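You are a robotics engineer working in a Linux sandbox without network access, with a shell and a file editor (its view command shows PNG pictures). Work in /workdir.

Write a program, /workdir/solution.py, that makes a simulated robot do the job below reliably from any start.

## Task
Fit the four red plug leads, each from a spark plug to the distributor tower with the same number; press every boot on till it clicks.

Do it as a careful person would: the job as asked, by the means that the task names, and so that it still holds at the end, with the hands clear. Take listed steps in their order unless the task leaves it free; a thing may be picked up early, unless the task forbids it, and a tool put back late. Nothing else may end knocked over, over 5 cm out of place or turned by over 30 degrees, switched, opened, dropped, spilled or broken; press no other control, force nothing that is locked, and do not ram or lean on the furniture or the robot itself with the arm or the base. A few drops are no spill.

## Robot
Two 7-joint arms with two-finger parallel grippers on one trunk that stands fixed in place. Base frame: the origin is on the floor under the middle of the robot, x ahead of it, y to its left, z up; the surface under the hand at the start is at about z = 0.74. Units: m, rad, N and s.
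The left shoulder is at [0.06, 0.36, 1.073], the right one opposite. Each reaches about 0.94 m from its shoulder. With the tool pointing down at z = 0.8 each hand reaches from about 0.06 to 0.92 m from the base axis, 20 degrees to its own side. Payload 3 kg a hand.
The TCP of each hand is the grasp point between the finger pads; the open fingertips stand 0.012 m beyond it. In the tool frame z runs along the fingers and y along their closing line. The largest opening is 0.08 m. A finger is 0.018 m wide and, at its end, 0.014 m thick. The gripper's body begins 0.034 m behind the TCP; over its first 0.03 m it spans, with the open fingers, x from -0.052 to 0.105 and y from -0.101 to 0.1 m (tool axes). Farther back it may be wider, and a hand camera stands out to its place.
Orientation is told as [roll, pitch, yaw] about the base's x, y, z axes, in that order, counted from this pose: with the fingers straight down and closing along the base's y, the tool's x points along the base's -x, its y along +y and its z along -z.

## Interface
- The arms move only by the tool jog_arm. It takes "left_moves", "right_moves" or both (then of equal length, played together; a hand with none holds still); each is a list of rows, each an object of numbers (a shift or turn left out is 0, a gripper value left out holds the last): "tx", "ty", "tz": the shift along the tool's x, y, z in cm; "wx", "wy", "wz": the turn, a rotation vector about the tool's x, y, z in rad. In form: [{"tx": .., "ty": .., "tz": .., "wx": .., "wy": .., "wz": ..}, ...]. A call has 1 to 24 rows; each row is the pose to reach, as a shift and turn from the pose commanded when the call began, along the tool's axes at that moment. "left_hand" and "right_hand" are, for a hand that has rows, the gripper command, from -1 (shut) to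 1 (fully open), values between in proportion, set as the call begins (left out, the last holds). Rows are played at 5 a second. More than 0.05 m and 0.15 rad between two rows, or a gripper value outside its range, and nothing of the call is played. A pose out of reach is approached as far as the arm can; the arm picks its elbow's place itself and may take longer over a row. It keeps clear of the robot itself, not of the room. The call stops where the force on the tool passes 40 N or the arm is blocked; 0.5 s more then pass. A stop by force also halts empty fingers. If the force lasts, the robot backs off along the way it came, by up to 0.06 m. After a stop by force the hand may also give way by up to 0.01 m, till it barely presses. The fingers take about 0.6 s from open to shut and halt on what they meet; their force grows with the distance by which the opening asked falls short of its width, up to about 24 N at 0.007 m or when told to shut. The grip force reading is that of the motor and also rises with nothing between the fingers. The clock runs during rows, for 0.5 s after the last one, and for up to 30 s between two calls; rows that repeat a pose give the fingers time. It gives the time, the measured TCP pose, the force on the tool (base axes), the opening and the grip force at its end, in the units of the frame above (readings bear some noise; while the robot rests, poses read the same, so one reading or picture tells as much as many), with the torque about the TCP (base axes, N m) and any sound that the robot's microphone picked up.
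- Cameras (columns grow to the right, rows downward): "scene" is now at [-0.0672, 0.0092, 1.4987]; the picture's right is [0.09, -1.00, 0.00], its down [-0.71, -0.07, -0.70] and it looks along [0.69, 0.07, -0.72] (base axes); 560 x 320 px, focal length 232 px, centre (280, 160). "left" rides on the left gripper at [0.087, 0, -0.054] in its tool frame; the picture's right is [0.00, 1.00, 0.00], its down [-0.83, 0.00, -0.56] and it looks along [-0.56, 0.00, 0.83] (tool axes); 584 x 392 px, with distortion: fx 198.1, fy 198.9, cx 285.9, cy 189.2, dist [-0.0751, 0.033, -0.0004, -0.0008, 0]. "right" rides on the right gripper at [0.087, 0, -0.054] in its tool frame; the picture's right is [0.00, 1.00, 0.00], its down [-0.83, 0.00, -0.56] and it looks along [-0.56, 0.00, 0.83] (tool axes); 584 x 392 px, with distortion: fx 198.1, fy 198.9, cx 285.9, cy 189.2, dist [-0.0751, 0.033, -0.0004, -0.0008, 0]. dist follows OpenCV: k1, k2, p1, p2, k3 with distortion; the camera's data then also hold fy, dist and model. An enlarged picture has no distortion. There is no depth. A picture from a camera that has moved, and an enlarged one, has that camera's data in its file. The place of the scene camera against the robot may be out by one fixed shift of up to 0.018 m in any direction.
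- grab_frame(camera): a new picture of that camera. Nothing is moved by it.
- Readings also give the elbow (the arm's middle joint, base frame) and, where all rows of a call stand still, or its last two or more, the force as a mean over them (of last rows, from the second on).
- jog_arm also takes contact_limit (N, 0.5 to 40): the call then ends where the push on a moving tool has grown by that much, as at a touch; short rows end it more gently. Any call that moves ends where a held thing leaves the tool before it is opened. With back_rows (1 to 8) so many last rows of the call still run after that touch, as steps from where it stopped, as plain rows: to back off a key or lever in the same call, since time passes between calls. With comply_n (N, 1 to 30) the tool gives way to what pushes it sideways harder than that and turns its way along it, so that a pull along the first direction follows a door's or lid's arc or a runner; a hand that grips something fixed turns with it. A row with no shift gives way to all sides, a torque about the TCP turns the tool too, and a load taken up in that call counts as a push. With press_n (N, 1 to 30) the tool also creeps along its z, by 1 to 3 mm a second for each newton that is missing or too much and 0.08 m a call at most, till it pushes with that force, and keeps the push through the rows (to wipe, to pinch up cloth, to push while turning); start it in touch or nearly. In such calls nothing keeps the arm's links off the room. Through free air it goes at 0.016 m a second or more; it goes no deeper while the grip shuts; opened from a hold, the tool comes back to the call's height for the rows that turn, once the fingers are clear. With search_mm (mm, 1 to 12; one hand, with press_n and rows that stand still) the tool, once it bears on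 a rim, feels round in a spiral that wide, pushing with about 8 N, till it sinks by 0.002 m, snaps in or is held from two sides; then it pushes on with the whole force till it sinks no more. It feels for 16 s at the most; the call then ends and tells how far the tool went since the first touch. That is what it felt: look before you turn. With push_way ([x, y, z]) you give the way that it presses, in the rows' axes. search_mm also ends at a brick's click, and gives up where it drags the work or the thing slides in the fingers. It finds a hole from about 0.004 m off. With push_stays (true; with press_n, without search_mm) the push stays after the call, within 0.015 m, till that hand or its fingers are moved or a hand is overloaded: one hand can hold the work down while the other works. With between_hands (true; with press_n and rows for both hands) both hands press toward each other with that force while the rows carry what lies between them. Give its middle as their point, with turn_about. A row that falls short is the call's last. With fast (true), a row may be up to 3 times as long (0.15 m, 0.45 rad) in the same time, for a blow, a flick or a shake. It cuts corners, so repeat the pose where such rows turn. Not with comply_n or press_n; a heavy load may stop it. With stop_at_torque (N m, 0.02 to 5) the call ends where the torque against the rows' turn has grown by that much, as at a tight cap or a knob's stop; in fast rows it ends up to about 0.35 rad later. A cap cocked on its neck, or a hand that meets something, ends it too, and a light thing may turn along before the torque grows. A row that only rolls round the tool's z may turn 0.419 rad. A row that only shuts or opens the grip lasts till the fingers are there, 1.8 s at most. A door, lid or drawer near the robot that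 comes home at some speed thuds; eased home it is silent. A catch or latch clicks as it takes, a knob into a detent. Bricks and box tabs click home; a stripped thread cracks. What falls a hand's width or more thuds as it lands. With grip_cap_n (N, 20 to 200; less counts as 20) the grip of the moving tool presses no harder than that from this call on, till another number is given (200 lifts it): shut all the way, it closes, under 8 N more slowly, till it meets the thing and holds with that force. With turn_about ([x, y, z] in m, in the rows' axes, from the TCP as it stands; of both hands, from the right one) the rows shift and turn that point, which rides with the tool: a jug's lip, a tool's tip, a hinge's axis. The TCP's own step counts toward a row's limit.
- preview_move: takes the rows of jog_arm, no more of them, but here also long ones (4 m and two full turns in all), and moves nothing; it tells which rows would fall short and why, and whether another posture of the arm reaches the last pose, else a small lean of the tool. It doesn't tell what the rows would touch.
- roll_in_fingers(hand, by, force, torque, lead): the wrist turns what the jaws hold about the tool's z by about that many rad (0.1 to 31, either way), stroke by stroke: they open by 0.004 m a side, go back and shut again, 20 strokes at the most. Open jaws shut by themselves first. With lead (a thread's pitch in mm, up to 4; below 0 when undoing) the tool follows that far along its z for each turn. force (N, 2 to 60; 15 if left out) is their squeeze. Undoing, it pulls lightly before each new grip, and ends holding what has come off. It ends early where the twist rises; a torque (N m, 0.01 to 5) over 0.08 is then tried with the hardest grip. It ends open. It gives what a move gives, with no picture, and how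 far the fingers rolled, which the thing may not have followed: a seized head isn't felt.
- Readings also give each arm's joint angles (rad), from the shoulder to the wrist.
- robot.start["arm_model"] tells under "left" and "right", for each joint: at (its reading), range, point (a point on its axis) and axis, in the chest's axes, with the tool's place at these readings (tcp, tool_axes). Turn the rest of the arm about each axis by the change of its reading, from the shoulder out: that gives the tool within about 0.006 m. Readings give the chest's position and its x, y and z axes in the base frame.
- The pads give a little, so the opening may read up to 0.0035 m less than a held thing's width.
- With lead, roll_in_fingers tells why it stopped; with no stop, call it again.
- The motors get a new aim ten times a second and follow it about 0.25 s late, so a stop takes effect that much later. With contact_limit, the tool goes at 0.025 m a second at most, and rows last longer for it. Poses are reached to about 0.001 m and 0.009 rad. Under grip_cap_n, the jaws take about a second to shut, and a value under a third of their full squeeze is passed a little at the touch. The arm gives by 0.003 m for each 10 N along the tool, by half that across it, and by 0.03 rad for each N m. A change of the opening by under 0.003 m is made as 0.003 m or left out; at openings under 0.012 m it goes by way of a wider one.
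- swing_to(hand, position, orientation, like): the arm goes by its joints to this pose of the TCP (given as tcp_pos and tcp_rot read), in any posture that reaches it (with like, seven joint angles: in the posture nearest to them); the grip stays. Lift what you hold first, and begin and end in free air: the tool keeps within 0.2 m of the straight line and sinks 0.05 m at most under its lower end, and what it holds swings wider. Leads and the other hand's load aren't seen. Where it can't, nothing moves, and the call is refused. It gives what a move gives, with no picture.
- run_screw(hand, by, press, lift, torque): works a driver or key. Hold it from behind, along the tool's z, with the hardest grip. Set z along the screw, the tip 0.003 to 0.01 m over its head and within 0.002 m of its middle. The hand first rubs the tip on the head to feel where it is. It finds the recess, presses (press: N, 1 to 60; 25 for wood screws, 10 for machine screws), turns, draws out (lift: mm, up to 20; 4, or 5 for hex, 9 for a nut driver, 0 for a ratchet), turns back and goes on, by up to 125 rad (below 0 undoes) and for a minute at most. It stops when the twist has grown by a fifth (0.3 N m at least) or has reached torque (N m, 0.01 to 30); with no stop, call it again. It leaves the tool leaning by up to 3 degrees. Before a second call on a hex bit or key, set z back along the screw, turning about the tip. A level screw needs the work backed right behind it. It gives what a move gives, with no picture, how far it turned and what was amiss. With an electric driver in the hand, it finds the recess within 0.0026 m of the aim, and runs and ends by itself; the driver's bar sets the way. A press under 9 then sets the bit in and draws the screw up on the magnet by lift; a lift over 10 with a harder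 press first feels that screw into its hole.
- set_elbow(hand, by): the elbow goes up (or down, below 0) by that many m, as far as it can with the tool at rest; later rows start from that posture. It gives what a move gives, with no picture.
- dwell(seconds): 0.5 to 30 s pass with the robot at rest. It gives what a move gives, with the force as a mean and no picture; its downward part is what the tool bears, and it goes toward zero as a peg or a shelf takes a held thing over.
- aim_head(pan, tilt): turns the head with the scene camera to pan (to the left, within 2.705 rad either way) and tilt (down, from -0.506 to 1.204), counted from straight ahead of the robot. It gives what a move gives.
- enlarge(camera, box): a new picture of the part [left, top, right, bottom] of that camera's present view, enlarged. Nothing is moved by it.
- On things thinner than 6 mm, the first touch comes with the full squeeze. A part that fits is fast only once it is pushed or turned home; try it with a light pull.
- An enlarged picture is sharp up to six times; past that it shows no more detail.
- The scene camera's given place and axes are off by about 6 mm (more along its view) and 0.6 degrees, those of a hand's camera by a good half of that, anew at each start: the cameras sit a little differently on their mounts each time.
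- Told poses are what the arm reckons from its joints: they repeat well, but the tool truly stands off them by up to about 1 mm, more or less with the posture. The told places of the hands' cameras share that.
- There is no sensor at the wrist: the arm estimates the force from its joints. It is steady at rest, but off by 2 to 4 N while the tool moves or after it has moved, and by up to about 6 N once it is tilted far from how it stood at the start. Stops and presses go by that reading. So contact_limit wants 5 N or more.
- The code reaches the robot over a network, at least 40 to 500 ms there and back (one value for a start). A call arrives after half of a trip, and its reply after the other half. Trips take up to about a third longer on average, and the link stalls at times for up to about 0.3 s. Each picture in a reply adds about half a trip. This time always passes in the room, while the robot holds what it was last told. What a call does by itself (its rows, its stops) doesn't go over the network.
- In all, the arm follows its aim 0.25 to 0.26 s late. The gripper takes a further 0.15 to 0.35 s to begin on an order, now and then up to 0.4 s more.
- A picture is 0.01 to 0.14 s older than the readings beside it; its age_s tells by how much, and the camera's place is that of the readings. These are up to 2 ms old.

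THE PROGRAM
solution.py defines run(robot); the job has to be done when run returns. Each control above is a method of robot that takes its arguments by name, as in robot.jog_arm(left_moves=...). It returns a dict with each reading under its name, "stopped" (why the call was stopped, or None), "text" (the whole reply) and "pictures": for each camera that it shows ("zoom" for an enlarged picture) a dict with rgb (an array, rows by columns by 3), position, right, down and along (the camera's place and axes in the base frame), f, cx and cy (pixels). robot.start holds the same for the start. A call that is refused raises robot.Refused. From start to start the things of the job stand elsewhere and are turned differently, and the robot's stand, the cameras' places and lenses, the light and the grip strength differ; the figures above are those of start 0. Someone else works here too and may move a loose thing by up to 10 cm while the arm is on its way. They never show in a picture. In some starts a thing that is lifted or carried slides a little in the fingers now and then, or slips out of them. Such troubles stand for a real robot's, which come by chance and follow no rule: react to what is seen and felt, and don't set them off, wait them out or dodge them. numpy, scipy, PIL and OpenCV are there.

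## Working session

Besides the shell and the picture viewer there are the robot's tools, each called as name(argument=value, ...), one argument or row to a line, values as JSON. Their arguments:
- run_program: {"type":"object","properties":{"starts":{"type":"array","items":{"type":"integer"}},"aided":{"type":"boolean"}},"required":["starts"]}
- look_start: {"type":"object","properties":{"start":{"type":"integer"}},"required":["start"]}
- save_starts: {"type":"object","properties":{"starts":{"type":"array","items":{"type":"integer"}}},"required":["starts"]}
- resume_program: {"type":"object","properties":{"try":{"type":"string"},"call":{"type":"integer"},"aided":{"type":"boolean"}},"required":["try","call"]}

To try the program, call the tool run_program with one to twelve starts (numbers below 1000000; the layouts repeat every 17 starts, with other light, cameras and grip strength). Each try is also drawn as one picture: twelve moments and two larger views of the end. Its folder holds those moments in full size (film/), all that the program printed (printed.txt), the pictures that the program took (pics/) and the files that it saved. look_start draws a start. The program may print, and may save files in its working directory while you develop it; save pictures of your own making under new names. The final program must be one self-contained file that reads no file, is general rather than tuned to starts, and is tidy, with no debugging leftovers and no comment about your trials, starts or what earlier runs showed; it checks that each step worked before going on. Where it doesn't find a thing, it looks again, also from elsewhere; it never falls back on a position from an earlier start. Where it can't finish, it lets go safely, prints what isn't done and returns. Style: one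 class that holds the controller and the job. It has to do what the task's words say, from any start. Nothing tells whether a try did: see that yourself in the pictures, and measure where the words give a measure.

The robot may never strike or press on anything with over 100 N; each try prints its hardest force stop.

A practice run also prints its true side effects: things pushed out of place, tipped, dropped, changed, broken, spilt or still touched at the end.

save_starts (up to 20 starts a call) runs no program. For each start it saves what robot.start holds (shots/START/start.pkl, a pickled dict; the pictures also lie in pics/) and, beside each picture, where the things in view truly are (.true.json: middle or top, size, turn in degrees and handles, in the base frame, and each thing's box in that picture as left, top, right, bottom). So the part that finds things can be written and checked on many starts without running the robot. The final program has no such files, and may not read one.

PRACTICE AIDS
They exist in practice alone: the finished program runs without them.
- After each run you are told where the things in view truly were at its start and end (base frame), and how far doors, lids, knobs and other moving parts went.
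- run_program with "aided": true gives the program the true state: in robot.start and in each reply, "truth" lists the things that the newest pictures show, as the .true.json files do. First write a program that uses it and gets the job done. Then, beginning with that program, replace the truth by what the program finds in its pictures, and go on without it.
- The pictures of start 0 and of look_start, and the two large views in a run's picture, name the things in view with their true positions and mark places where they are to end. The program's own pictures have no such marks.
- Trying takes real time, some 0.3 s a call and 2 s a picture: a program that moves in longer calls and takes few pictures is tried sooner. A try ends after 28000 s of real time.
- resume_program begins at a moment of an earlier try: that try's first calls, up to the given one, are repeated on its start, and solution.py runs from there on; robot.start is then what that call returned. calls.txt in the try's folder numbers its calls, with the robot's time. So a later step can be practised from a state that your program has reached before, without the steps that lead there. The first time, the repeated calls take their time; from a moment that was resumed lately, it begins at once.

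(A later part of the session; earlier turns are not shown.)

run_program(
  starts=[176,177,178,179,180,181,182,183,184,185,186,187],
  aided=false,
)

```text
start 176: the program ran to its end; ended at 369 s after 209 calls; force stops 0; side effects: none; picture: runs/045_start176/film.png
truly, at the start (base frame, m): plug lead middle [0.449, 0.073, 0.745]; lead boot middle [0.434, 0.26, 0.749], turned 5.0 degrees; lead boot middle [0.463, -0.113, 0.749], turned -176.0 degrees; plug lead middle [0.577, 0.143, 0.745]; lead boot middle [0.516, 0.32, 0.749], turned 19.0 degrees; lead boot middle [0.638, -0.034, 0.749], turned -163.0 degrees; plug lead middle [0.557, 0.066, 0.745]; lead boot middle [0.56, 0.253, 0.75], turned -29.0 degrees; lead boot middle [0.558, -0.121, 0.749], turned -180.0 degrees; plug lead middle [0.671, 0.154, 0.75]; lead boot middle [0.645, 0.338, 0.75], turned 6.0 degrees; lead boot middle [0.67, -0.033, 0.75], turned 179.0 degrees; caliper pad middle [0.567, -0.445, 0.78], turned -90.0 degrees; caliper pad middle [0.615, -0.445, 0.78], turned -90.0 degrees; pad shim middle [0.665, -0.445, 0.786], turned -90.0 degrees; pad shim middle [0.707, -0.445, 0.786], turned -90.0 degrees
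truly, at the end (base frame, m): plug lead middle [0.724, 0.069, 0.959]; lead boot middle [0.684, 0.103, 0.863], turned -73.0 degrees; lead boot middle [0.763, 0.042, 0.857], turned -110.0 degrees; plug lead middle [0.702, 0.091, 0.957]; lead boot middle [0.763, 0.118, 0.856], turned -85.0 degrees; lead boot middle [0.638, 0.057, 0.863], turned -108.0 degrees; plug lead middle [0.726, 0.015, 0.957]; lead boot middle [0.684, 0.057, 0.863], turned 18.0 degrees; lead boot middle [0.763, -0.034, 0.856], turned -105.0 degrees; plug lead middle [0.7, 0.151, 0.954]; lead boot middle [0.763, 0.195, 0.856], turned 56.0 degrees; lead boot middle [0.638, 0.103, 0.864], turned 30.0 degrees; red tape gun middle [0.602, 0.474, 0.769], turned 10.0 degrees; sold label middle [0.808, 0.41, 0.815], turned -90.0 degrees; caliper pad middle [0.615, -0.445, 0.78], turned -90.0 degrees; caliper pad middle [0.567, -0.445, 0.78], turned -90.0 degrees
truly, parts that move: shipping carton right wall turns from 90 (shut) to 0 (open) degrees: 2 at the start, 2 to 2 on the way, 2 at the end
All four leads are fitted.

start 177: the program ran to its end; ended at 340 s after 209 calls; force stops 0; side effects: none; picture: runs/045_start177/film.png
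truly, at the start (base frame, m): plug lead middle [0.462, -0.001, 0.745]; lead boot middle [0.439, 0.184, 0.749], turned 7.0 degrees; lead boot middle [0.484, -0.187, 0.749], turned -174.0 degrees; plug lead middle [0.509, 0.067, 0.745]; lead boot middle [0.513, 0.254, 0.749], turned -1.0 degrees; lead boot middle [0.505, -0.12, 0.749], turned 178.0 degrees; plug lead middle [0.602, 0.024, 0.745]; lead boot middle [0.557, 0.205, 0.749], turned 11.0 degrees; lead boot middle [0.661, -0.153, 0.749], turned -161.0 degrees; plug lead middle [0.614, 0.078, 0.748]; lead boot middle [0.617, 0.265, 0.749], turned 0.0 degrees; lead boot middle [0.589, -0.107, 0.749], turned 171.0 degrees; red tape gun middle [0.602, 0.424, 0.769], turned 10.0 degrees; sold label middle [0.808, 0.36, 0.815], turned -90.0 degrees; label feeder middle [0.834, 0.36, 0.777], turned -90.0 degrees
truly, at the end (base frame, m): plug lead middle [0.724, 0.018, 0.959]; lead boot middle [0.684, 0.053, 0.863], turned -82.0 degrees; lead boot middle [0.763, -0.008, 0.856], turned -99.0 degrees; plug lead middle [0.724, -0.033, 0.958]; lead boot middle [0.683, 0.007, 0.864], turned 30.0 degrees; lead boot middle [0.763, -0.084, 0.857], turned -100.0 degrees; plug lead middle [0.704, 0.04, 0.957]; lead boot middle [0.763, 0.069, 0.856], turned -71.0 degrees; lead boot middle [0.638, 0.007, 0.863], turned -125.0 degrees; plug lead middle [0.707, 0.098, 0.955]; lead boot middle [0.763, 0.145, 0.856], turned -70.0 degrees; lead boot middle [0.638, 0.053, 0.864], turned 151.0 degrees; red tape gun middle [0.602, 0.424, 0.769], turned 10.0 degrees; sold label middle [0.808, 0.36, 0.815], turned -90.0 degrees; caliper pad middle [0.615, -0.495, 0.78], turned -90.0 degrees; caliper pad middle [0.567, -0.495,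 0.78], turned -90.0 degrees
truly, parts that move: shipping carton right wall turns from 90 (shut) to 0 (open) degrees: 2 at the start, 2 to 2 on the way, 2 at the end; shipping carton right bottom flap turns from 90 (shut) to 0 (open) degrees: -0 at the start, -0 to -0 on the way, -0 at the end
Setback: the free boot of the lead does not stand as it should.
Setback: the free boot of the lead does not stand as it should.
All four leads are fitted.

start 178: the program ran to its end; ended at 363 s after 222 calls; force stops 0; side effects: none; picture: runs/045_start178/film.png
truly, at the start (base frame, m): plug lead middle [0.498, 0.039, 0.745]; lead boot middle [0.5, 0.226, 0.749], turned 0.0 degrees; lead boot middle [0.496, -0.149, 0.749], turned 179.0 degrees; plug lead middle [0.553, 0.012, 0.745]; lead boot middle [0.54, 0.199, 0.749], turned 4.0 degrees; lead boot middle [0.565, -0.175, 0.749], turned -177.0 degrees; plug lead middle [0.602, -0.058, 0.745]; lead boot middle [0.606, 0.129, 0.749], turned -1.0 degrees; lead boot middle [0.597, -0.245, 0.749], turned 178.0 degrees; plug lead middle [0.695, -0.015, 0.751]; lead boot middle [0.723, 0.17, 0.749], turned 171.0 degrees; lead boot middle [0.69, -0.202, 0.75], turned -1.0 degrees; red tape gun middle [0.652, 0.374, 0.769], turned 10.0 degrees; caliper pad middle [0.617, -0.545, 0.78], turned -90.0 degrees; caliper pad middle [0.665, -0.545, 0.78], turned -90.0 degrees; sold label middle [0.858, 0.31, 0.815], turned -90.0 degrees
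truly, at the end (base frame, m): plug lead middle [0.775, -0.029, 0.959]; lead boot middle [0.734, 0.003, 0.863], turned -72.0 degrees; lead boot middle [0.813, -0.058, 0.856], turned -104.0 degrees; plug lead middle [0.777, -0.085, 0.958]; lead boot middle [0.734, -0.043, 0.863], turned 10.0 degrees; lead boot middle [0.813, -0.134, 0.857], turned -105.0 degrees; plug lead middle [0.752, -0.008, 0.957]; lead boot middle [0.813, 0.019, 0.857], turned -92.0 degrees; lead boot middle [0.688, -0.043, 0.863], turned -107.0 degrees; plug lead middle [0.747, 0.051, 0.956]; lead boot middle [0.813, 0.094, 0.857], turned 168.0 degrees; lead boot middle [0.688, 0.003, 0.863], turned -76.0 degrees; red tape gun middle [0.652, 0.374, 0.769], turned 10.0 degrees; sold label middle [0.858, 0.31, 0.815], turned -90.0 degrees; caliper pad middle [0.665, -0.545, 0.78], turned -90.0 degrees; caliper pad middle [0.617, -0.545, 0.78], turned -90.0 degrees
truly, parts that move: shipping carton right wall turns from 90 (shut) to 0 (open) degrees: 2 at the start, 2 to 2 on the way, 2 at the end; shipping carton right top flap turns from 90 (shut) to 0 (open) degrees: -0 at the start, -0 to -0 on the way, -0 at the end
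Setback: the free boot of the lead does not stand as it should.
All four leads are fitted.

start 179: the program ran to its end; ended at 415 s after 245 calls; force stops 0; side effects: none; picture: runs/045_start179/film.png
truly, at the start (base frame, m): plug lead middle [0.459, -0.041, 0.745]; lead boot middle [0.433, 0.145, 0.749], turned 8.0 degrees; lead boot middle [0.485, -0.226, 0.749], turned -173.0 degrees; plug lead middle [0.52, -0.078, 0.745]; lead boot middle [0.515, 0.109, 0.749], turned 2.0 degrees; lead boot middle [0.524, -0.265, 0.749], turned -179.0 degrees; plug lead middle [0.628, 0.017, 0.748]; lead boot middle [0.629, 0.204, 0.749], turned 1.0 degrees; lead boot middle [0.617, -0.17, 0.75], turned -176.0 degrees; plug lead middle [0.68, -0.004, 0.75]; lead boot middle [0.665, 0.182, 0.749], turned 4.0 degrees; lead boot middle [0.681, -0.192, 0.75], turned -179.0 degrees; red tape gun middle [0.602, 0.324, 0.769], turned 10.0 degrees; sold label middle [0.808, 0.26, 0.815], turned -90.0 degrees; label feeder middle [0.834, 0.26, 0.777], turned -90.0 degrees; caliper pad middle [0.567, -0.595, 0.78], turned -90.0 degrees
truly, at the end (base frame, m): plug lead middle [0.723, -0.081, 0.959]; lead boot middle [0.684, -0.047, 0.863], turned -75.0 degrees; lead boot middle [0.763, -0.108, 0.857], turned -108.0 degrees; plug lead middle [0.727, -0.135, 0.958]; lead boot middle [0.684, -0.093, 0.864], turned 14.0 degrees; lead boot middle [0.763, -0.184, 0.857], turned -105.0 degrees; plug lead middle [0.704, -0.059, 0.957]; lead boot middle [0.763, -0.032, 0.856], turned -72.0 degrees; lead boot middle [0.638, -0.093, 0.863], turned -126.0 degrees; plug lead middle [0.706, -0.002, 0.954]; lead boot middle [0.763, 0.044, 0.856], turned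 -14.0 degrees; lead boot middle [0.638, -0.047, 0.863], turned 111.0 degrees; red tape gun middle [0.602, 0.324, 0.769], turned 10.0 degrees; sold label middle [0.808, 0.26, 0.815], turned -90.0 degrees; caliper pad middle [0.615, -0.595, 0.78], turned -90.0 degrees; caliper pad middle [0.567, -0.595, 0.78], turned -90.0 degrees
truly, parts that move: shipping carton right wall turns from 90 (shut) to 0 (open) degrees: 2 at the start, 2 to 2 on the way, 2 at the end; shipping carton right bottom flap turns from 90 (shut) to 0 (open) degrees: -0 at the start, -0 to -0 on the way, -0 at the end; shipping carton right top flap turns from 90 (shut) to 0 (open) degrees: -0 at the start, -0 to -0 on the way, -0 at the end
Setback: the free boot of the lead does not stand as it should.
All four leads are fitted.

start 180: the program ran to its end; ended at 401 s after 202 calls; force stops 0; side effects: none; picture: runs/045_start180/film.png
truly, at the start (base frame, m): plug lead middle [0.47, 0.087, 0.745]; lead boot middle [0.475, 0.274, 0.749], turned -1.0 degrees; lead boot middle [0.463, -0.1, 0.749], turned 177.0 degrees; plug lead middle [0.518, 0.013, 0.745]; lead boot middle [0.523, 0.2, 0.749], turned -1.0 degrees; lead boot middle [0.512, -0.174, 0.749], turned 177.0 degrees; plug lead middle [0.561, 0.026, 0.745]; lead boot middle [0.561, 0.213, 0.749], turned 0.0 degrees; lead boot middle [0.561, -0.161, 0.749], turned 179.0 degrees; plug lead middle [0.603, 0.006, 0.745]; lead boot middle [0.613, 0.193, 0.751], turned -154.0 degrees; lead boot middle [0.587, -0.18, 0.751], turned -38.0 degrees; red tape gun middle [0.602, 0.424, 0.769], turned 10.0 degrees; sold label middle [0.808, 0.36, 0.815], turned -90.0 degrees; label feeder middle [0.834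, 0.36, 0.777], turned -90.0 degrees
truly, at the end (base frame, m): plug lead middle [0.724, 0.019, 0.959]; lead boot middle [0.684, 0.053, 0.864], turned -72.0 degrees; lead boot middle [0.763, -0.008, 0.856], turned -104.0 degrees; plug lead middle [0.726, -0.034, 0.957]; lead boot middle [0.684, 0.007, 0.863], turned 14.0 degrees; lead boot middle [0.763, -0.084, 0.856], turned -102.0 degrees; plug lead middle [0.703, 0.04, 0.957]; lead boot middle [0.763, 0.068, 0.857], turned -75.0 degrees; lead boot middle [0.638, 0.006, 0.864], turned -110.0 degrees; plug lead middle [0.697, 0.102, 0.955]; lead boot middle [0.763, 0.144, 0.856], turned 119.0 degrees; lead boot middle [0.638, 0.053, 0.864], turned -23.0 degrees; red tape gun middle [0.602, 0.424, 0.769], turned 10.0 degrees; sold label middle [0.808, 0.36, 0.815], turned -90.0 degrees; caliper pad middle [0.615, -0.495, 0.78], turned -90.0 degrees; caliper pad middle [0.567, -0.495, 0.78], turned -90.0 degrees
truly, parts that move: shipping carton right wall turns from 90 (shut) to 0 (open) degrees: 2 at the start, 2 to 2 on the way, 2 at the end; shipping carton right top flap turns from 90 (shut) to 0 (open) degrees: -0 at the start, -0 to -0 on the way, -0 at the end
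Setback: the free boot of the lead does not stand as it should.
All four leads are fitted.

start 181: the program ran to its end; ended at 444 s after 247 calls; force stops 0; side effects: none; picture: runs/045_start181/film.png
truly, at the start (base frame, m): plug lead middle [0.504, -0.148, 0.745]; lead boot middle [0.488, 0.038, 0.749], turned 5.0 degrees; lead boot middle [0.519, -0.335, 0.749], turned -176.0 degrees; plug lead middle [0.567, -0.099, 0.745]; lead boot middle [0.572, 0.088, 0.749], turned -1.0 degrees; lead boot middle [0.562, -0.286, 0.749], turned 177.0 degrees; plug lead middle [0.69, -0.136, 0.748]; lead boot middle [0.69, 0.051, 0.75], turned -173.0 degrees; lead boot middle [0.693, -0.323, 0.749], turned -1.0 degrees; plug lead middle [0.693, -0.073, 0.751]; lead boot middle [0.728, 0.111, 0.749], turned 171.0 degrees; lead boot middle [0.666, -0.258, 0.749], turned -9.0 degrees; sold label middle [0.858, 0.21, 0.815], turned -90.0 degrees; red tape gun middle [0.652, 0.274, 0.769], turned 10.0 degrees; label feeder middle [0.884, 0.21, 0.777], turned -90.0 degrees
truly, at the end (base frame, m): plug lead middle [0.773, -0.131, 0.96]; lead boot middle [0.734, -0.097, 0.863], turned -78.0 degrees; lead boot middle [0.813, -0.158, 0.857], turned -104.0 degrees; plug lead middle [0.777, -0.183, 0.958]; lead boot middle [0.734, -0.143, 0.864], turned 18.0 degrees; lead boot middle [0.813, -0.234, 0.856], turned -104.0 degrees; plug lead middle [0.756, -0.053, 0.955]; lead boot middle [0.813, -0.006, 0.856], turned -58.0 degrees; lead boot middle [0.688, -0.097, 0.864], turned 149.0 degrees; plug lead middle [0.746, -0.109, 0.956]; lead boot middle [0.813, -0.082, 0.856], turned 170.0 degrees; lead boot middle [0.688, -0.143, 0.863], turned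 -2.0 degrees; red tape gun middle [0.652, 0.274, 0.769], turned 10.0 degrees; sold label middle [0.858, 0.21, 0.815], turned -90.0 degrees; caliper pad middle [0.665, -0.645, 0.78], turned -90.0 degrees; caliper pad middle [0.617, -0.645, 0.78], turned -90.0 degrees
truly, parts that move: shipping carton right wall turns from 90 (shut) to 0 (open) degrees: 2 at the start, 2 to 2 on the way, 2 at the end; shipping carton right bottom flap turns from 90 (shut) to 0 (open) degrees: -0 at the start, -0 to -0 on the way, -0 at the end; shipping carton right top flap turns from 90 (shut) to 0 (open) degrees: -0 at the start, -0 to -0 on the way, -0 at the end
Setback: the free boot of the lead does not stand as it should.
All four leads are fitted.

start 182: the program ran to its end; ended at 340 s after 194 calls; force stops 0; side effects: none; picture: runs/045_start182/film.png
truly, at the start (base frame, m): plug lead middle [0.512, -0.029, 0.748]; lead boot middle [0.486, 0.154, 0.75], turned 14.0 degrees; lead boot middle [0.512, -0.216, 0.75], turned -179.0 degrees; plug lead middle [0.516, 0.04, 0.748]; lead boot middle [0.493, 0.226, 0.749], turned 3.0 degrees; lead boot middle [0.553, -0.143, 0.749], turned -165.0 degrees; plug lead middle [0.593, -0.06, 0.745]; lead boot middle [0.606, 0.127, 0.749], turned -3.0 degrees; lead boot middle [0.58, -0.247, 0.749], turned 175.0 degrees; plug lead middle [0.654, 0.034, 0.745]; lead boot middle [0.643, 0.22, 0.749], turned 4.0 degrees; lead boot middle [0.664, -0.153, 0.749], turned -178.0 degrees; red tape gun middle [0.652, 0.374, 0.769], turned 10.0 degrees
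truly, at the end (base frame, m): plug lead middle [0.775, -0.028, 0.957]; lead boot middle [0.734, 0.003, 0.864], turned -4.0 degrees; lead boot middle [0.813, -0.058, 0.856], turned 170.0 degrees; plug lead middle [0.773, -0.093, 0.958]; lead boot middle [0.734, -0.043, 0.863], turned -67.0 degrees; lead boot middle [0.813, -0.135, 0.856], turned -31.0 degrees; plug lead middle [0.752, -0.011, 0.957]; lead boot middle [0.813, 0.018, 0.856], turned -81.0 degrees; lead boot middle [0.688, -0.043, 0.863], turned -103.0 degrees; plug lead middle [0.756, 0.048, 0.954]; lead boot middle [0.813, 0.094, 0.856], turned -70.0 degrees; lead boot middle [0.688, 0.003, 0.863], turned 158.0 degrees; red tape gun middle [0.652, 0.374, 0.769], turned 10.0 degrees; sold label middle [0.858, 0.31, 0.815], turned -90.0 degrees; caliper pad middle [0.665, -0.545, 0.78], turned -90.0 degrees; caliper pad middle [0.617, -0.545, 0.78], turned -90.0 degrees
truly, parts that move: shipping carton right wall turns from 90 (shut) to 0 (open) degrees: 2 at the start, 2 to 2 on the way, 2 at the end
All four leads are fitted.

start 183: the program ran to its end; ended at 384 s after 212 calls; force stops 0; side effects: none; picture: runs/045_start183/film.png
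truly, at the start (base frame, m): plug lead middle [0.516, -0.025, 0.745]; lead boot middle [0.497, 0.161, 0.749], turned 6.0 degrees; lead boot middle [0.535, -0.211, 0.749], turned -175.0 degrees; plug lead middle [0.57, 0.01, 0.745]; lead boot middle [0.566, 0.197, 0.749], turned 2.0 degrees; lead boot middle [0.574, -0.177, 0.749], turned -180.0 degrees; plug lead middle [0.697, -0.027, 0.749]; lead boot middle [0.713, 0.158, 0.75], turned -176.0 degrees; lead boot middle [0.713, -0.213, 0.75], turned -12.0 degrees; plug lead middle [0.657, 0.007, 0.745]; lead boot middle [0.657, 0.194, 0.749], turned 0.0 degrees; lead boot middle [0.656, -0.18, 0.749], turned 179.0 degrees; caliper pad middle [0.617, -0.545, 0.78], turned -90.0 degrees; caliper pad middle [0.665, -0.545, 0.78], turned -90.0 degrees
truly, at the end (base frame, m): plug lead middle [0.774, -0.032, 0.959]; lead boot middle [0.734, 0.003, 0.863], turned -83.0 degrees; lead boot middle [0.813, -0.058, 0.856], turned -96.0 degrees; plug lead middle [0.776, -0.085, 0.958]; lead boot middle [0.734, -0.043, 0.863], turned 7.0 degrees; lead boot middle [0.813, -0.134, 0.856], turned -97.0 degrees; plug lead middle [0.747, 0.052, 0.955]; lead boot middle [0.813, 0.095, 0.856], turned 113.0 degrees; lead boot middle [0.688, 0.003, 0.864], turned -30.0 degrees; plug lead middle [0.755, -0.01, 0.957]; lead boot middle [0.813, 0.018, 0.856], turned -70.0 degrees; lead boot middle [0.688, -0.043, 0.863], turned -127.0 degrees; red tape gun middle [0.652, 0.374, 0.769], turned 10.0 degrees; sold label middle [0.858, 0.31, 0.815], turned -90.0 degrees; caliper pad middle [0.665, -0.545, 0.78], turned -90.0 degrees; caliper pad middle [0.617, -0.545, 0.78], turned -90.0 degrees
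truly, parts that move: shipping carton right wall turns from 90 (shut) to 0 (open) degrees: 2 at the start, 2 to 2 on the way, 2 at the end
All four leads are fitted.

start 184: the program ran to its end; ended at 383 s after 213 calls; force stops 0; side effects: none; picture: runs/045_start184/film.png
truly, at the start (base frame, m): plug lead middle [0.462, -0.027, 0.745]; lead boot middle [0.461, 0.16, 0.749], turned 1.0 degrees; lead boot middle [0.464, -0.214, 0.749], turned 180.0 degrees; plug lead middle [0.508, -0.023, 0.745]; lead boot middle [0.499, 0.164, 0.749], turned 3.0 degrees; lead boot middle [0.516, -0.21, 0.749], turned -178.0 degrees; plug lead middle [0.553, -0.054, 0.745]; lead boot middle [0.549, 0.133, 0.749], turned 2.0 degrees; lead boot middle [0.557, -0.241, 0.749], turned -180.0 degrees; plug lead middle [0.606, -0.024, 0.745]; lead boot middle [0.654, 0.155, 0.749], turned -21.0 degrees; lead boot middle [0.593, -0.21, 0.749], turned -177.0 degrees; sold label middle [0.808, 0.26, 0.815], turned -90.0 degrees; red tape gun middle [0.602, 0.324, 0.769], turned 10.0 degrees; label feeder middle [0.834, 0.26, 0.777], turned -90.0 degrees; caliper pad middle [0.567, -0.595, 0.78], turned -90.0 degrees
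truly, at the end (base frame, m): plug lead middle [0.729, -0.073, 0.957]; lead boot middle [0.684, -0.046, 0.863], turned -76.0 degrees; lead boot middle [0.763, -0.108, 0.856], turned -102.0 degrees; plug lead middle [0.707, -0.063, 0.957]; lead boot middle [0.763, -0.031, 0.856], turned -82.0 degrees; lead boot middle [0.638, -0.093, 0.863], turned -111.0 degrees; plug lead middle [0.726, -0.135, 0.957]; lead boot middle [0.684, -0.093, 0.863], turned 14.0 degrees; lead boot middle [0.763, -0.184, 0.856], turned -106.0 degrees; plug lead middle [0.707, -0.003, 0.954]; lead boot middle [0.763, 0.044, 0.856], turned -61.0 degrees; lead boot middle [0.638, -0.047, 0.863], turned 147.0 degrees; red tape gun middle [0.602, 0.324, 0.769], turned 10.0 degrees; sold label middle [0.808, 0.26, 0.815], turned -90.0 degrees; caliper pad middle [0.615, -0.595, 0.78], turned -90.0 degrees; caliper pad middle [0.567, -0.595, 0.78], turned -90.0 degrees
truly, parts that move: shipping carton right wall turns from 90 (shut) to 0 (open) degrees: 2 at the start, 2 to 2 on the way, 2 at the end; shipping carton right bottom flap turns from 90 (shut) to 0 (open) degrees: -0 at the start, -0 to -0 on the way, -0 at the end
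All four leads are fitted.

start 185: the program ran to its end; ended at 353 s after 211 calls; force stops 0; side effects: none; picture: runs/045_start185/film.png
truly, at the start (base frame, m): plug lead middle [0.459, -0.005, 0.745]; lead boot middle [0.433, 0.18, 0.749], turned 8.0 degrees; lead boot middle [0.484, -0.191, 0.749], turned -173.0 degrees; plug lead middle [0.528, 0.102, 0.745]; lead boot middle [0.528, 0.288, 0.749], turned 2.0 degrees; lead boot middle [0.508, -0.084, 0.749], turned 170.0 degrees; plug lead middle [0.533, 0.124, 0.752]; lead boot middle [0.548, 0.31, 0.749], turned -12.0 degrees; lead boot middle [0.544, -0.062, 0.75], turned -171.0 degrees; plug lead middle [0.566, 0.054, 0.747]; lead boot middle [0.662, 0.212, 0.75], turned -47.0 degrees; lead boot middle [0.522, -0.124, 0.751], turned -172.0 degrees; red tape gun middle [0.602, 0.424, 0.769], turned 10.0 degrees; caliper pad middle [0.615, -0.495, 0.78], turned -90.0 degrees; pad shim middle [0.665, -0.495, 0.786], turned -90.0 degrees; caliper pad middle [0.567, -0.495, 0.78], turned -90.0 degrees
truly, at the end (base frame, m): plug lead middle [0.724, 0.02, 0.959]; lead boot middle [0.684, 0.054, 0.863], turned -76.0 degrees; lead boot middle [0.763, -0.008, 0.856], turned -111.0 degrees; plug lead middle [0.702, 0.041, 0.957]; lead boot middle [0.763, 0.068, 0.856], turned -84.0 degrees; lead boot middle [0.638, 0.007, 0.863], turned -105.0 degrees; plug lead middle [0.696, 0.102, 0.955]; lead boot middle [0.763, 0.145, 0.857], turned 111.0 degrees; lead boot middle [0.638, 0.053, 0.864], turned -15.0 degrees; plug lead middle [0.723, -0.042, 0.957]; lead boot middle [0.683, 0.007, 0.863], turned 168.0 degrees; lead boot middle [0.763, -0.084, 0.857], turned 107.0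 degrees; red tape gun middle [0.602, 0.424, 0.769], turned 10.0 degrees; sold label middle [0.808, 0.36, 0.815], turned -90.0 degrees; caliper pad middle [0.615, -0.495, 0.78], turned -90.0 degrees; caliper pad middle [0.567, -0.495, 0.78], turned -90.0 degrees
truly, parts that move: shipping carton right wall turns from 90 (shut) to 0 (open) degrees: 2 at the start, 2 to 2 on the way, 2 at the end; shipping carton right top flap turns from 90 (shut) to 0 (open) degrees: -0 at the start, -0 to -0 on the way, -0 at the end
Setback: the free boot of the lead does not stand as it should.
Setback: the free boot of the lead does not stand as it should.
All four leads are fitted.

start 186: the program ran to its end; ended at 338 s after 197 calls; force stops 0; side effects: none; picture: runs/045_start186/film.png
truly, at the start (base frame, m): plug lead middle [0.491, -0.034, 0.745]; lead boot middle [0.495, 0.153, 0.749], turned -1.0 degrees; lead boot middle [0.486, -0.221, 0.749], turned 178.0 degrees; plug lead middle [0.544, -0.06, 0.745]; lead boot middle [0.559, 0.127, 0.749], turned -4.0 degrees; lead boot middle [0.529, -0.246, 0.749], turned 175.0 degrees; plug lead middle [0.59, 0.007, 0.745]; lead boot middle [0.573, 0.193, 0.749], turned 6.0 degrees; lead boot middle [0.606, -0.179, 0.749], turned -176.0 degrees; plug lead middle [0.641, -0.025, 0.745]; lead boot middle [0.633, 0.162, 0.749], turned 3.0 degrees; lead boot middle [0.649, -0.212, 0.749], turned -178.0 degrees; red tape gun middle [0.652, 0.374, 0.769], turned 10.0 degrees; caliper pad middle [0.617, -0.545, 0.78], turned -90.0 degrees
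truly, at the end (base frame, m): plug lead middle [0.773, -0.03, 0.959]; lead boot middle [0.734, 0.003, 0.863], turned -81.0 degrees; lead boot middle [0.813, -0.058, 0.856], turned -100.0 degrees; plug lead middle [0.775, -0.085, 0.958]; lead boot middle [0.734, -0.043, 0.863], turned 18.0 degrees; lead boot middle [0.813, -0.134, 0.856], turned -102.0 degrees; plug lead middle [0.752, -0.01, 0.957]; lead boot middle [0.813, 0.018, 0.856], turned -88.0 degrees; lead boot middle [0.688, -0.043, 0.864], turned -108.0 degrees; plug lead middle [0.756, 0.047, 0.954]; lead boot middle [0.813, 0.094, 0.856], turned -72.0 degrees; lead boot middle [0.688, 0.003, 0.863], turned 156.0 degrees; red tape gun middle [0.652, 0.374, 0.769], turned 10.0 degrees; sold label middle [0.858, 0.31, 0.815], turned -90.0 degrees; caliper pad middle [0.665, -0.545, 0.78], turned -90.0 degrees; caliper pad middle [0.617, -0.545, 0.78], turned -90.0 degrees
truly, parts that move: shipping carton right wall turns from 90 (shut) to 0 (open) degrees: 2 at the start, 2 to 2 on the way, 2 at the end; shipping carton right bottom flap turns from 90 (shut) to 0 (open) degrees: -0 at the start, -0 to -0 on the way, -0 at the end
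All four leads are fitted.

start 187: the program ran to its end; ended at 376 s after 219 calls; force stops 0; side effects: none; picture: runs/045_start187/film.png
truly, at the start (base frame, m): plug lead middle [0.461, 0.014, 0.745]; lead boot middle [0.436, 0.199, 0.749], turned 8.0 degrees; lead boot middle [0.486, -0.172, 0.749], turned -173.0 degrees; plug lead middle [0.619, 0.106, 0.745]; lead boot middle [0.62, 0.293, 0.749], turned 2.0 degrees; lead boot middle [0.619, -0.081, 0.749], turned 179.0 degrees; plug lead middle [0.547, 0.013, 0.745]; lead boot middle [0.55, 0.2, 0.749], turned 0.0 degrees; lead boot middle [0.544, -0.174, 0.749], turned 178.0 degrees; plug lead middle [0.637, 0.013, 0.749]; lead boot middle [0.633, 0.2, 0.75], turned -169.0 degrees; lead boot middle [0.642, -0.174, 0.749], turned 1.0 degrees; sold label middle [0.808, 0.36, 0.815], turned -90.0 degrees; red tape gun middle [0.602, 0.424, 0.769], turned 10.0 degrees; label feeder middle [0.834, 0.36, 0.777], turned -90.0 degrees; caliper pad middle [0.567, -0.495, 0.78], turned -90.0 degrees
truly, at the end (base frame, m): plug lead middle [0.724, 0.018, 0.959]; lead boot middle [0.684, 0.053, 0.863], turned -81.0 degrees; lead boot middle [0.763, -0.008, 0.856], turned -102.0 degrees; plug lead middle [0.704, 0.04, 0.957]; lead boot middle [0.763, 0.068, 0.856], turned -75.0 degrees; lead boot middle [0.638, 0.007, 0.863], turned -126.0 degrees; plug lead middle [0.724, -0.035, 0.957]; lead boot middle [0.683, 0.007, 0.863], turned 22.0 degrees; lead boot middle [0.763, -0.084, 0.856], turned -104.0 degrees; plug lead middle [0.708, 0.098, 0.955]; lead boot middle [0.763, 0.145, 0.856], turned -57.0 degrees; lead boot middle [0.639, 0.053, 0.864], turned 149.0 degrees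; red tape gun middle [0.602, 0.424, 0.769], turned 10.0 degrees; sold label middle [0.808, 0.36, 0.815], turned -90.0 degrees; caliper pad middle [0.615, -0.495, 0.78], turned -90.0 degrees; caliper pad middle [0.567, -0.495, 0.78], turned -90.0 degrees
truly, parts that move: shipping carton right wall turns from 90 (shut) to 0 (open) degrees: 2 at the start, 2 to 2 on the way, 2 at the end; shipping carton right top flap turns from 90 (shut) to 0 (open) degrees: -0 at the start, -0 to -0 on the way, -0 at the end
Setback: the free boot of the lead does not stand as it should.
All four leads are fitted.
```

View /workdir/runs/045_start185/film.png

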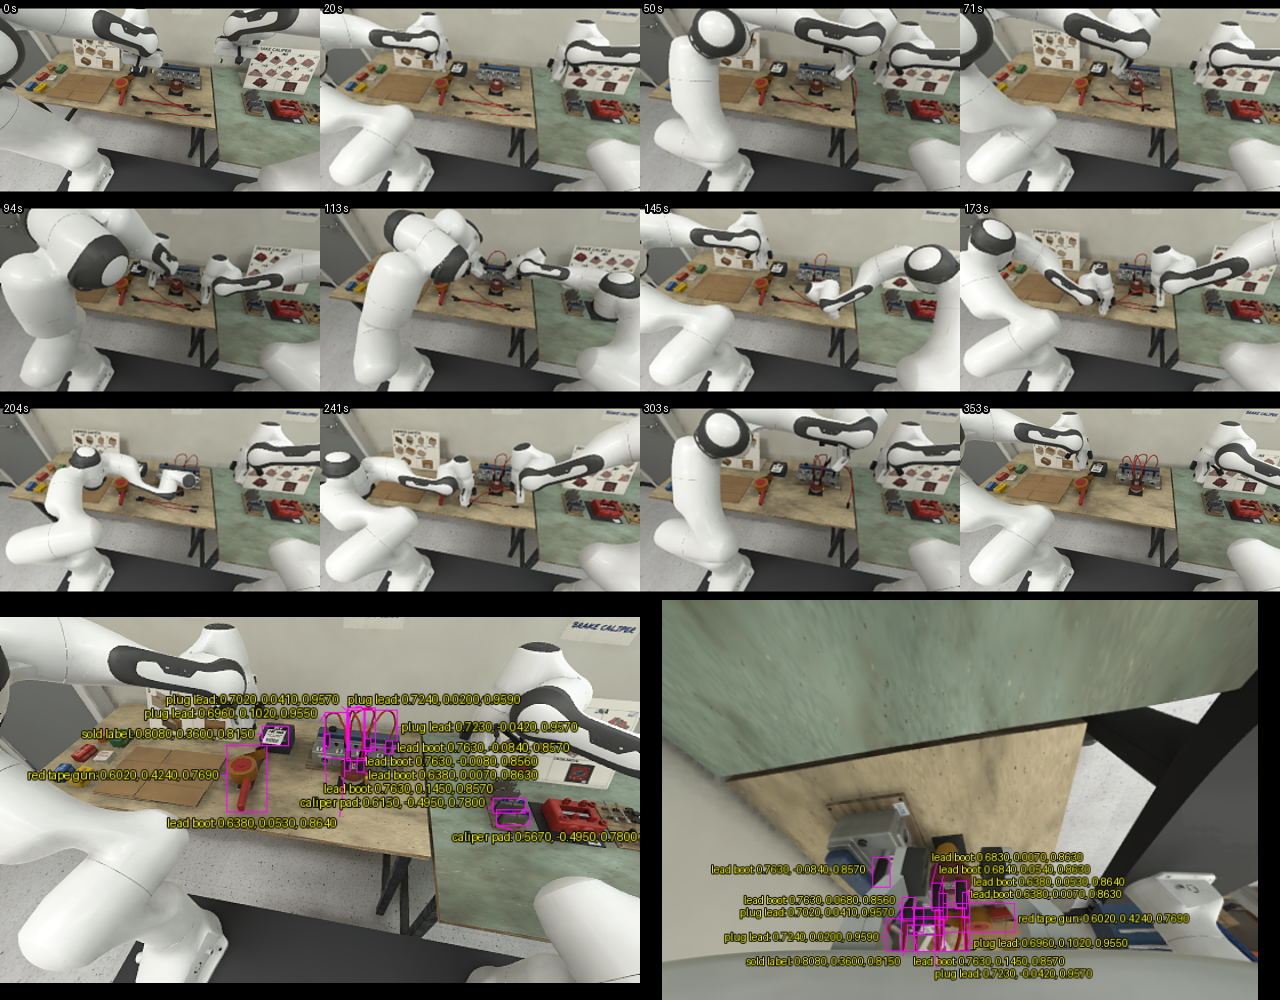

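```bash
cd /workdir && ls runs/045_start185 runs/045_start185/film && ls runs/045_start185/pics | head -40 && ls runs/045_start185/pics | wc -l
```

```text
runs/045_start185:
calls.txt
film
film.png
pics
printed.txt
solution.py

runs/045_start185/film:
00_0s.png
01_20s.png
02_50s.png
03_71s.png
04_94s.png
05_113s.png
06_145s.png
07_173s.png
08_204s.png
09_241s.png
10_303s.png
11_353s.png
000_left.json
000_left.png
000_right.json
000_right.png
000_scene.json
000_scene.png
001_zoom.json
001_zoom.png
002_zoom.json
002_zoom.png
007_zoom.json
007_zoom.png
010_zoom.json
010_zoom.png
015_zoom.json
015_zoom.png
018_zoom.json
018_zoom.png
020_zoom.json
020_zoom.png
023_zoom.json
023_zoom.png
029_zoom.json
029_zoom.png
036_zoom.json
036_zoom.png
039_zoom.json
039_zoom.png
045_zoom.json
045_zoom.png
048_zoom.json
048_zoom.png
054_zoom.json
054_zoom.png
057_zoom.json
057_zoom.png
063_zoom.json
063_zoom.png
064_zoom.json
064_zoom.png
98
```

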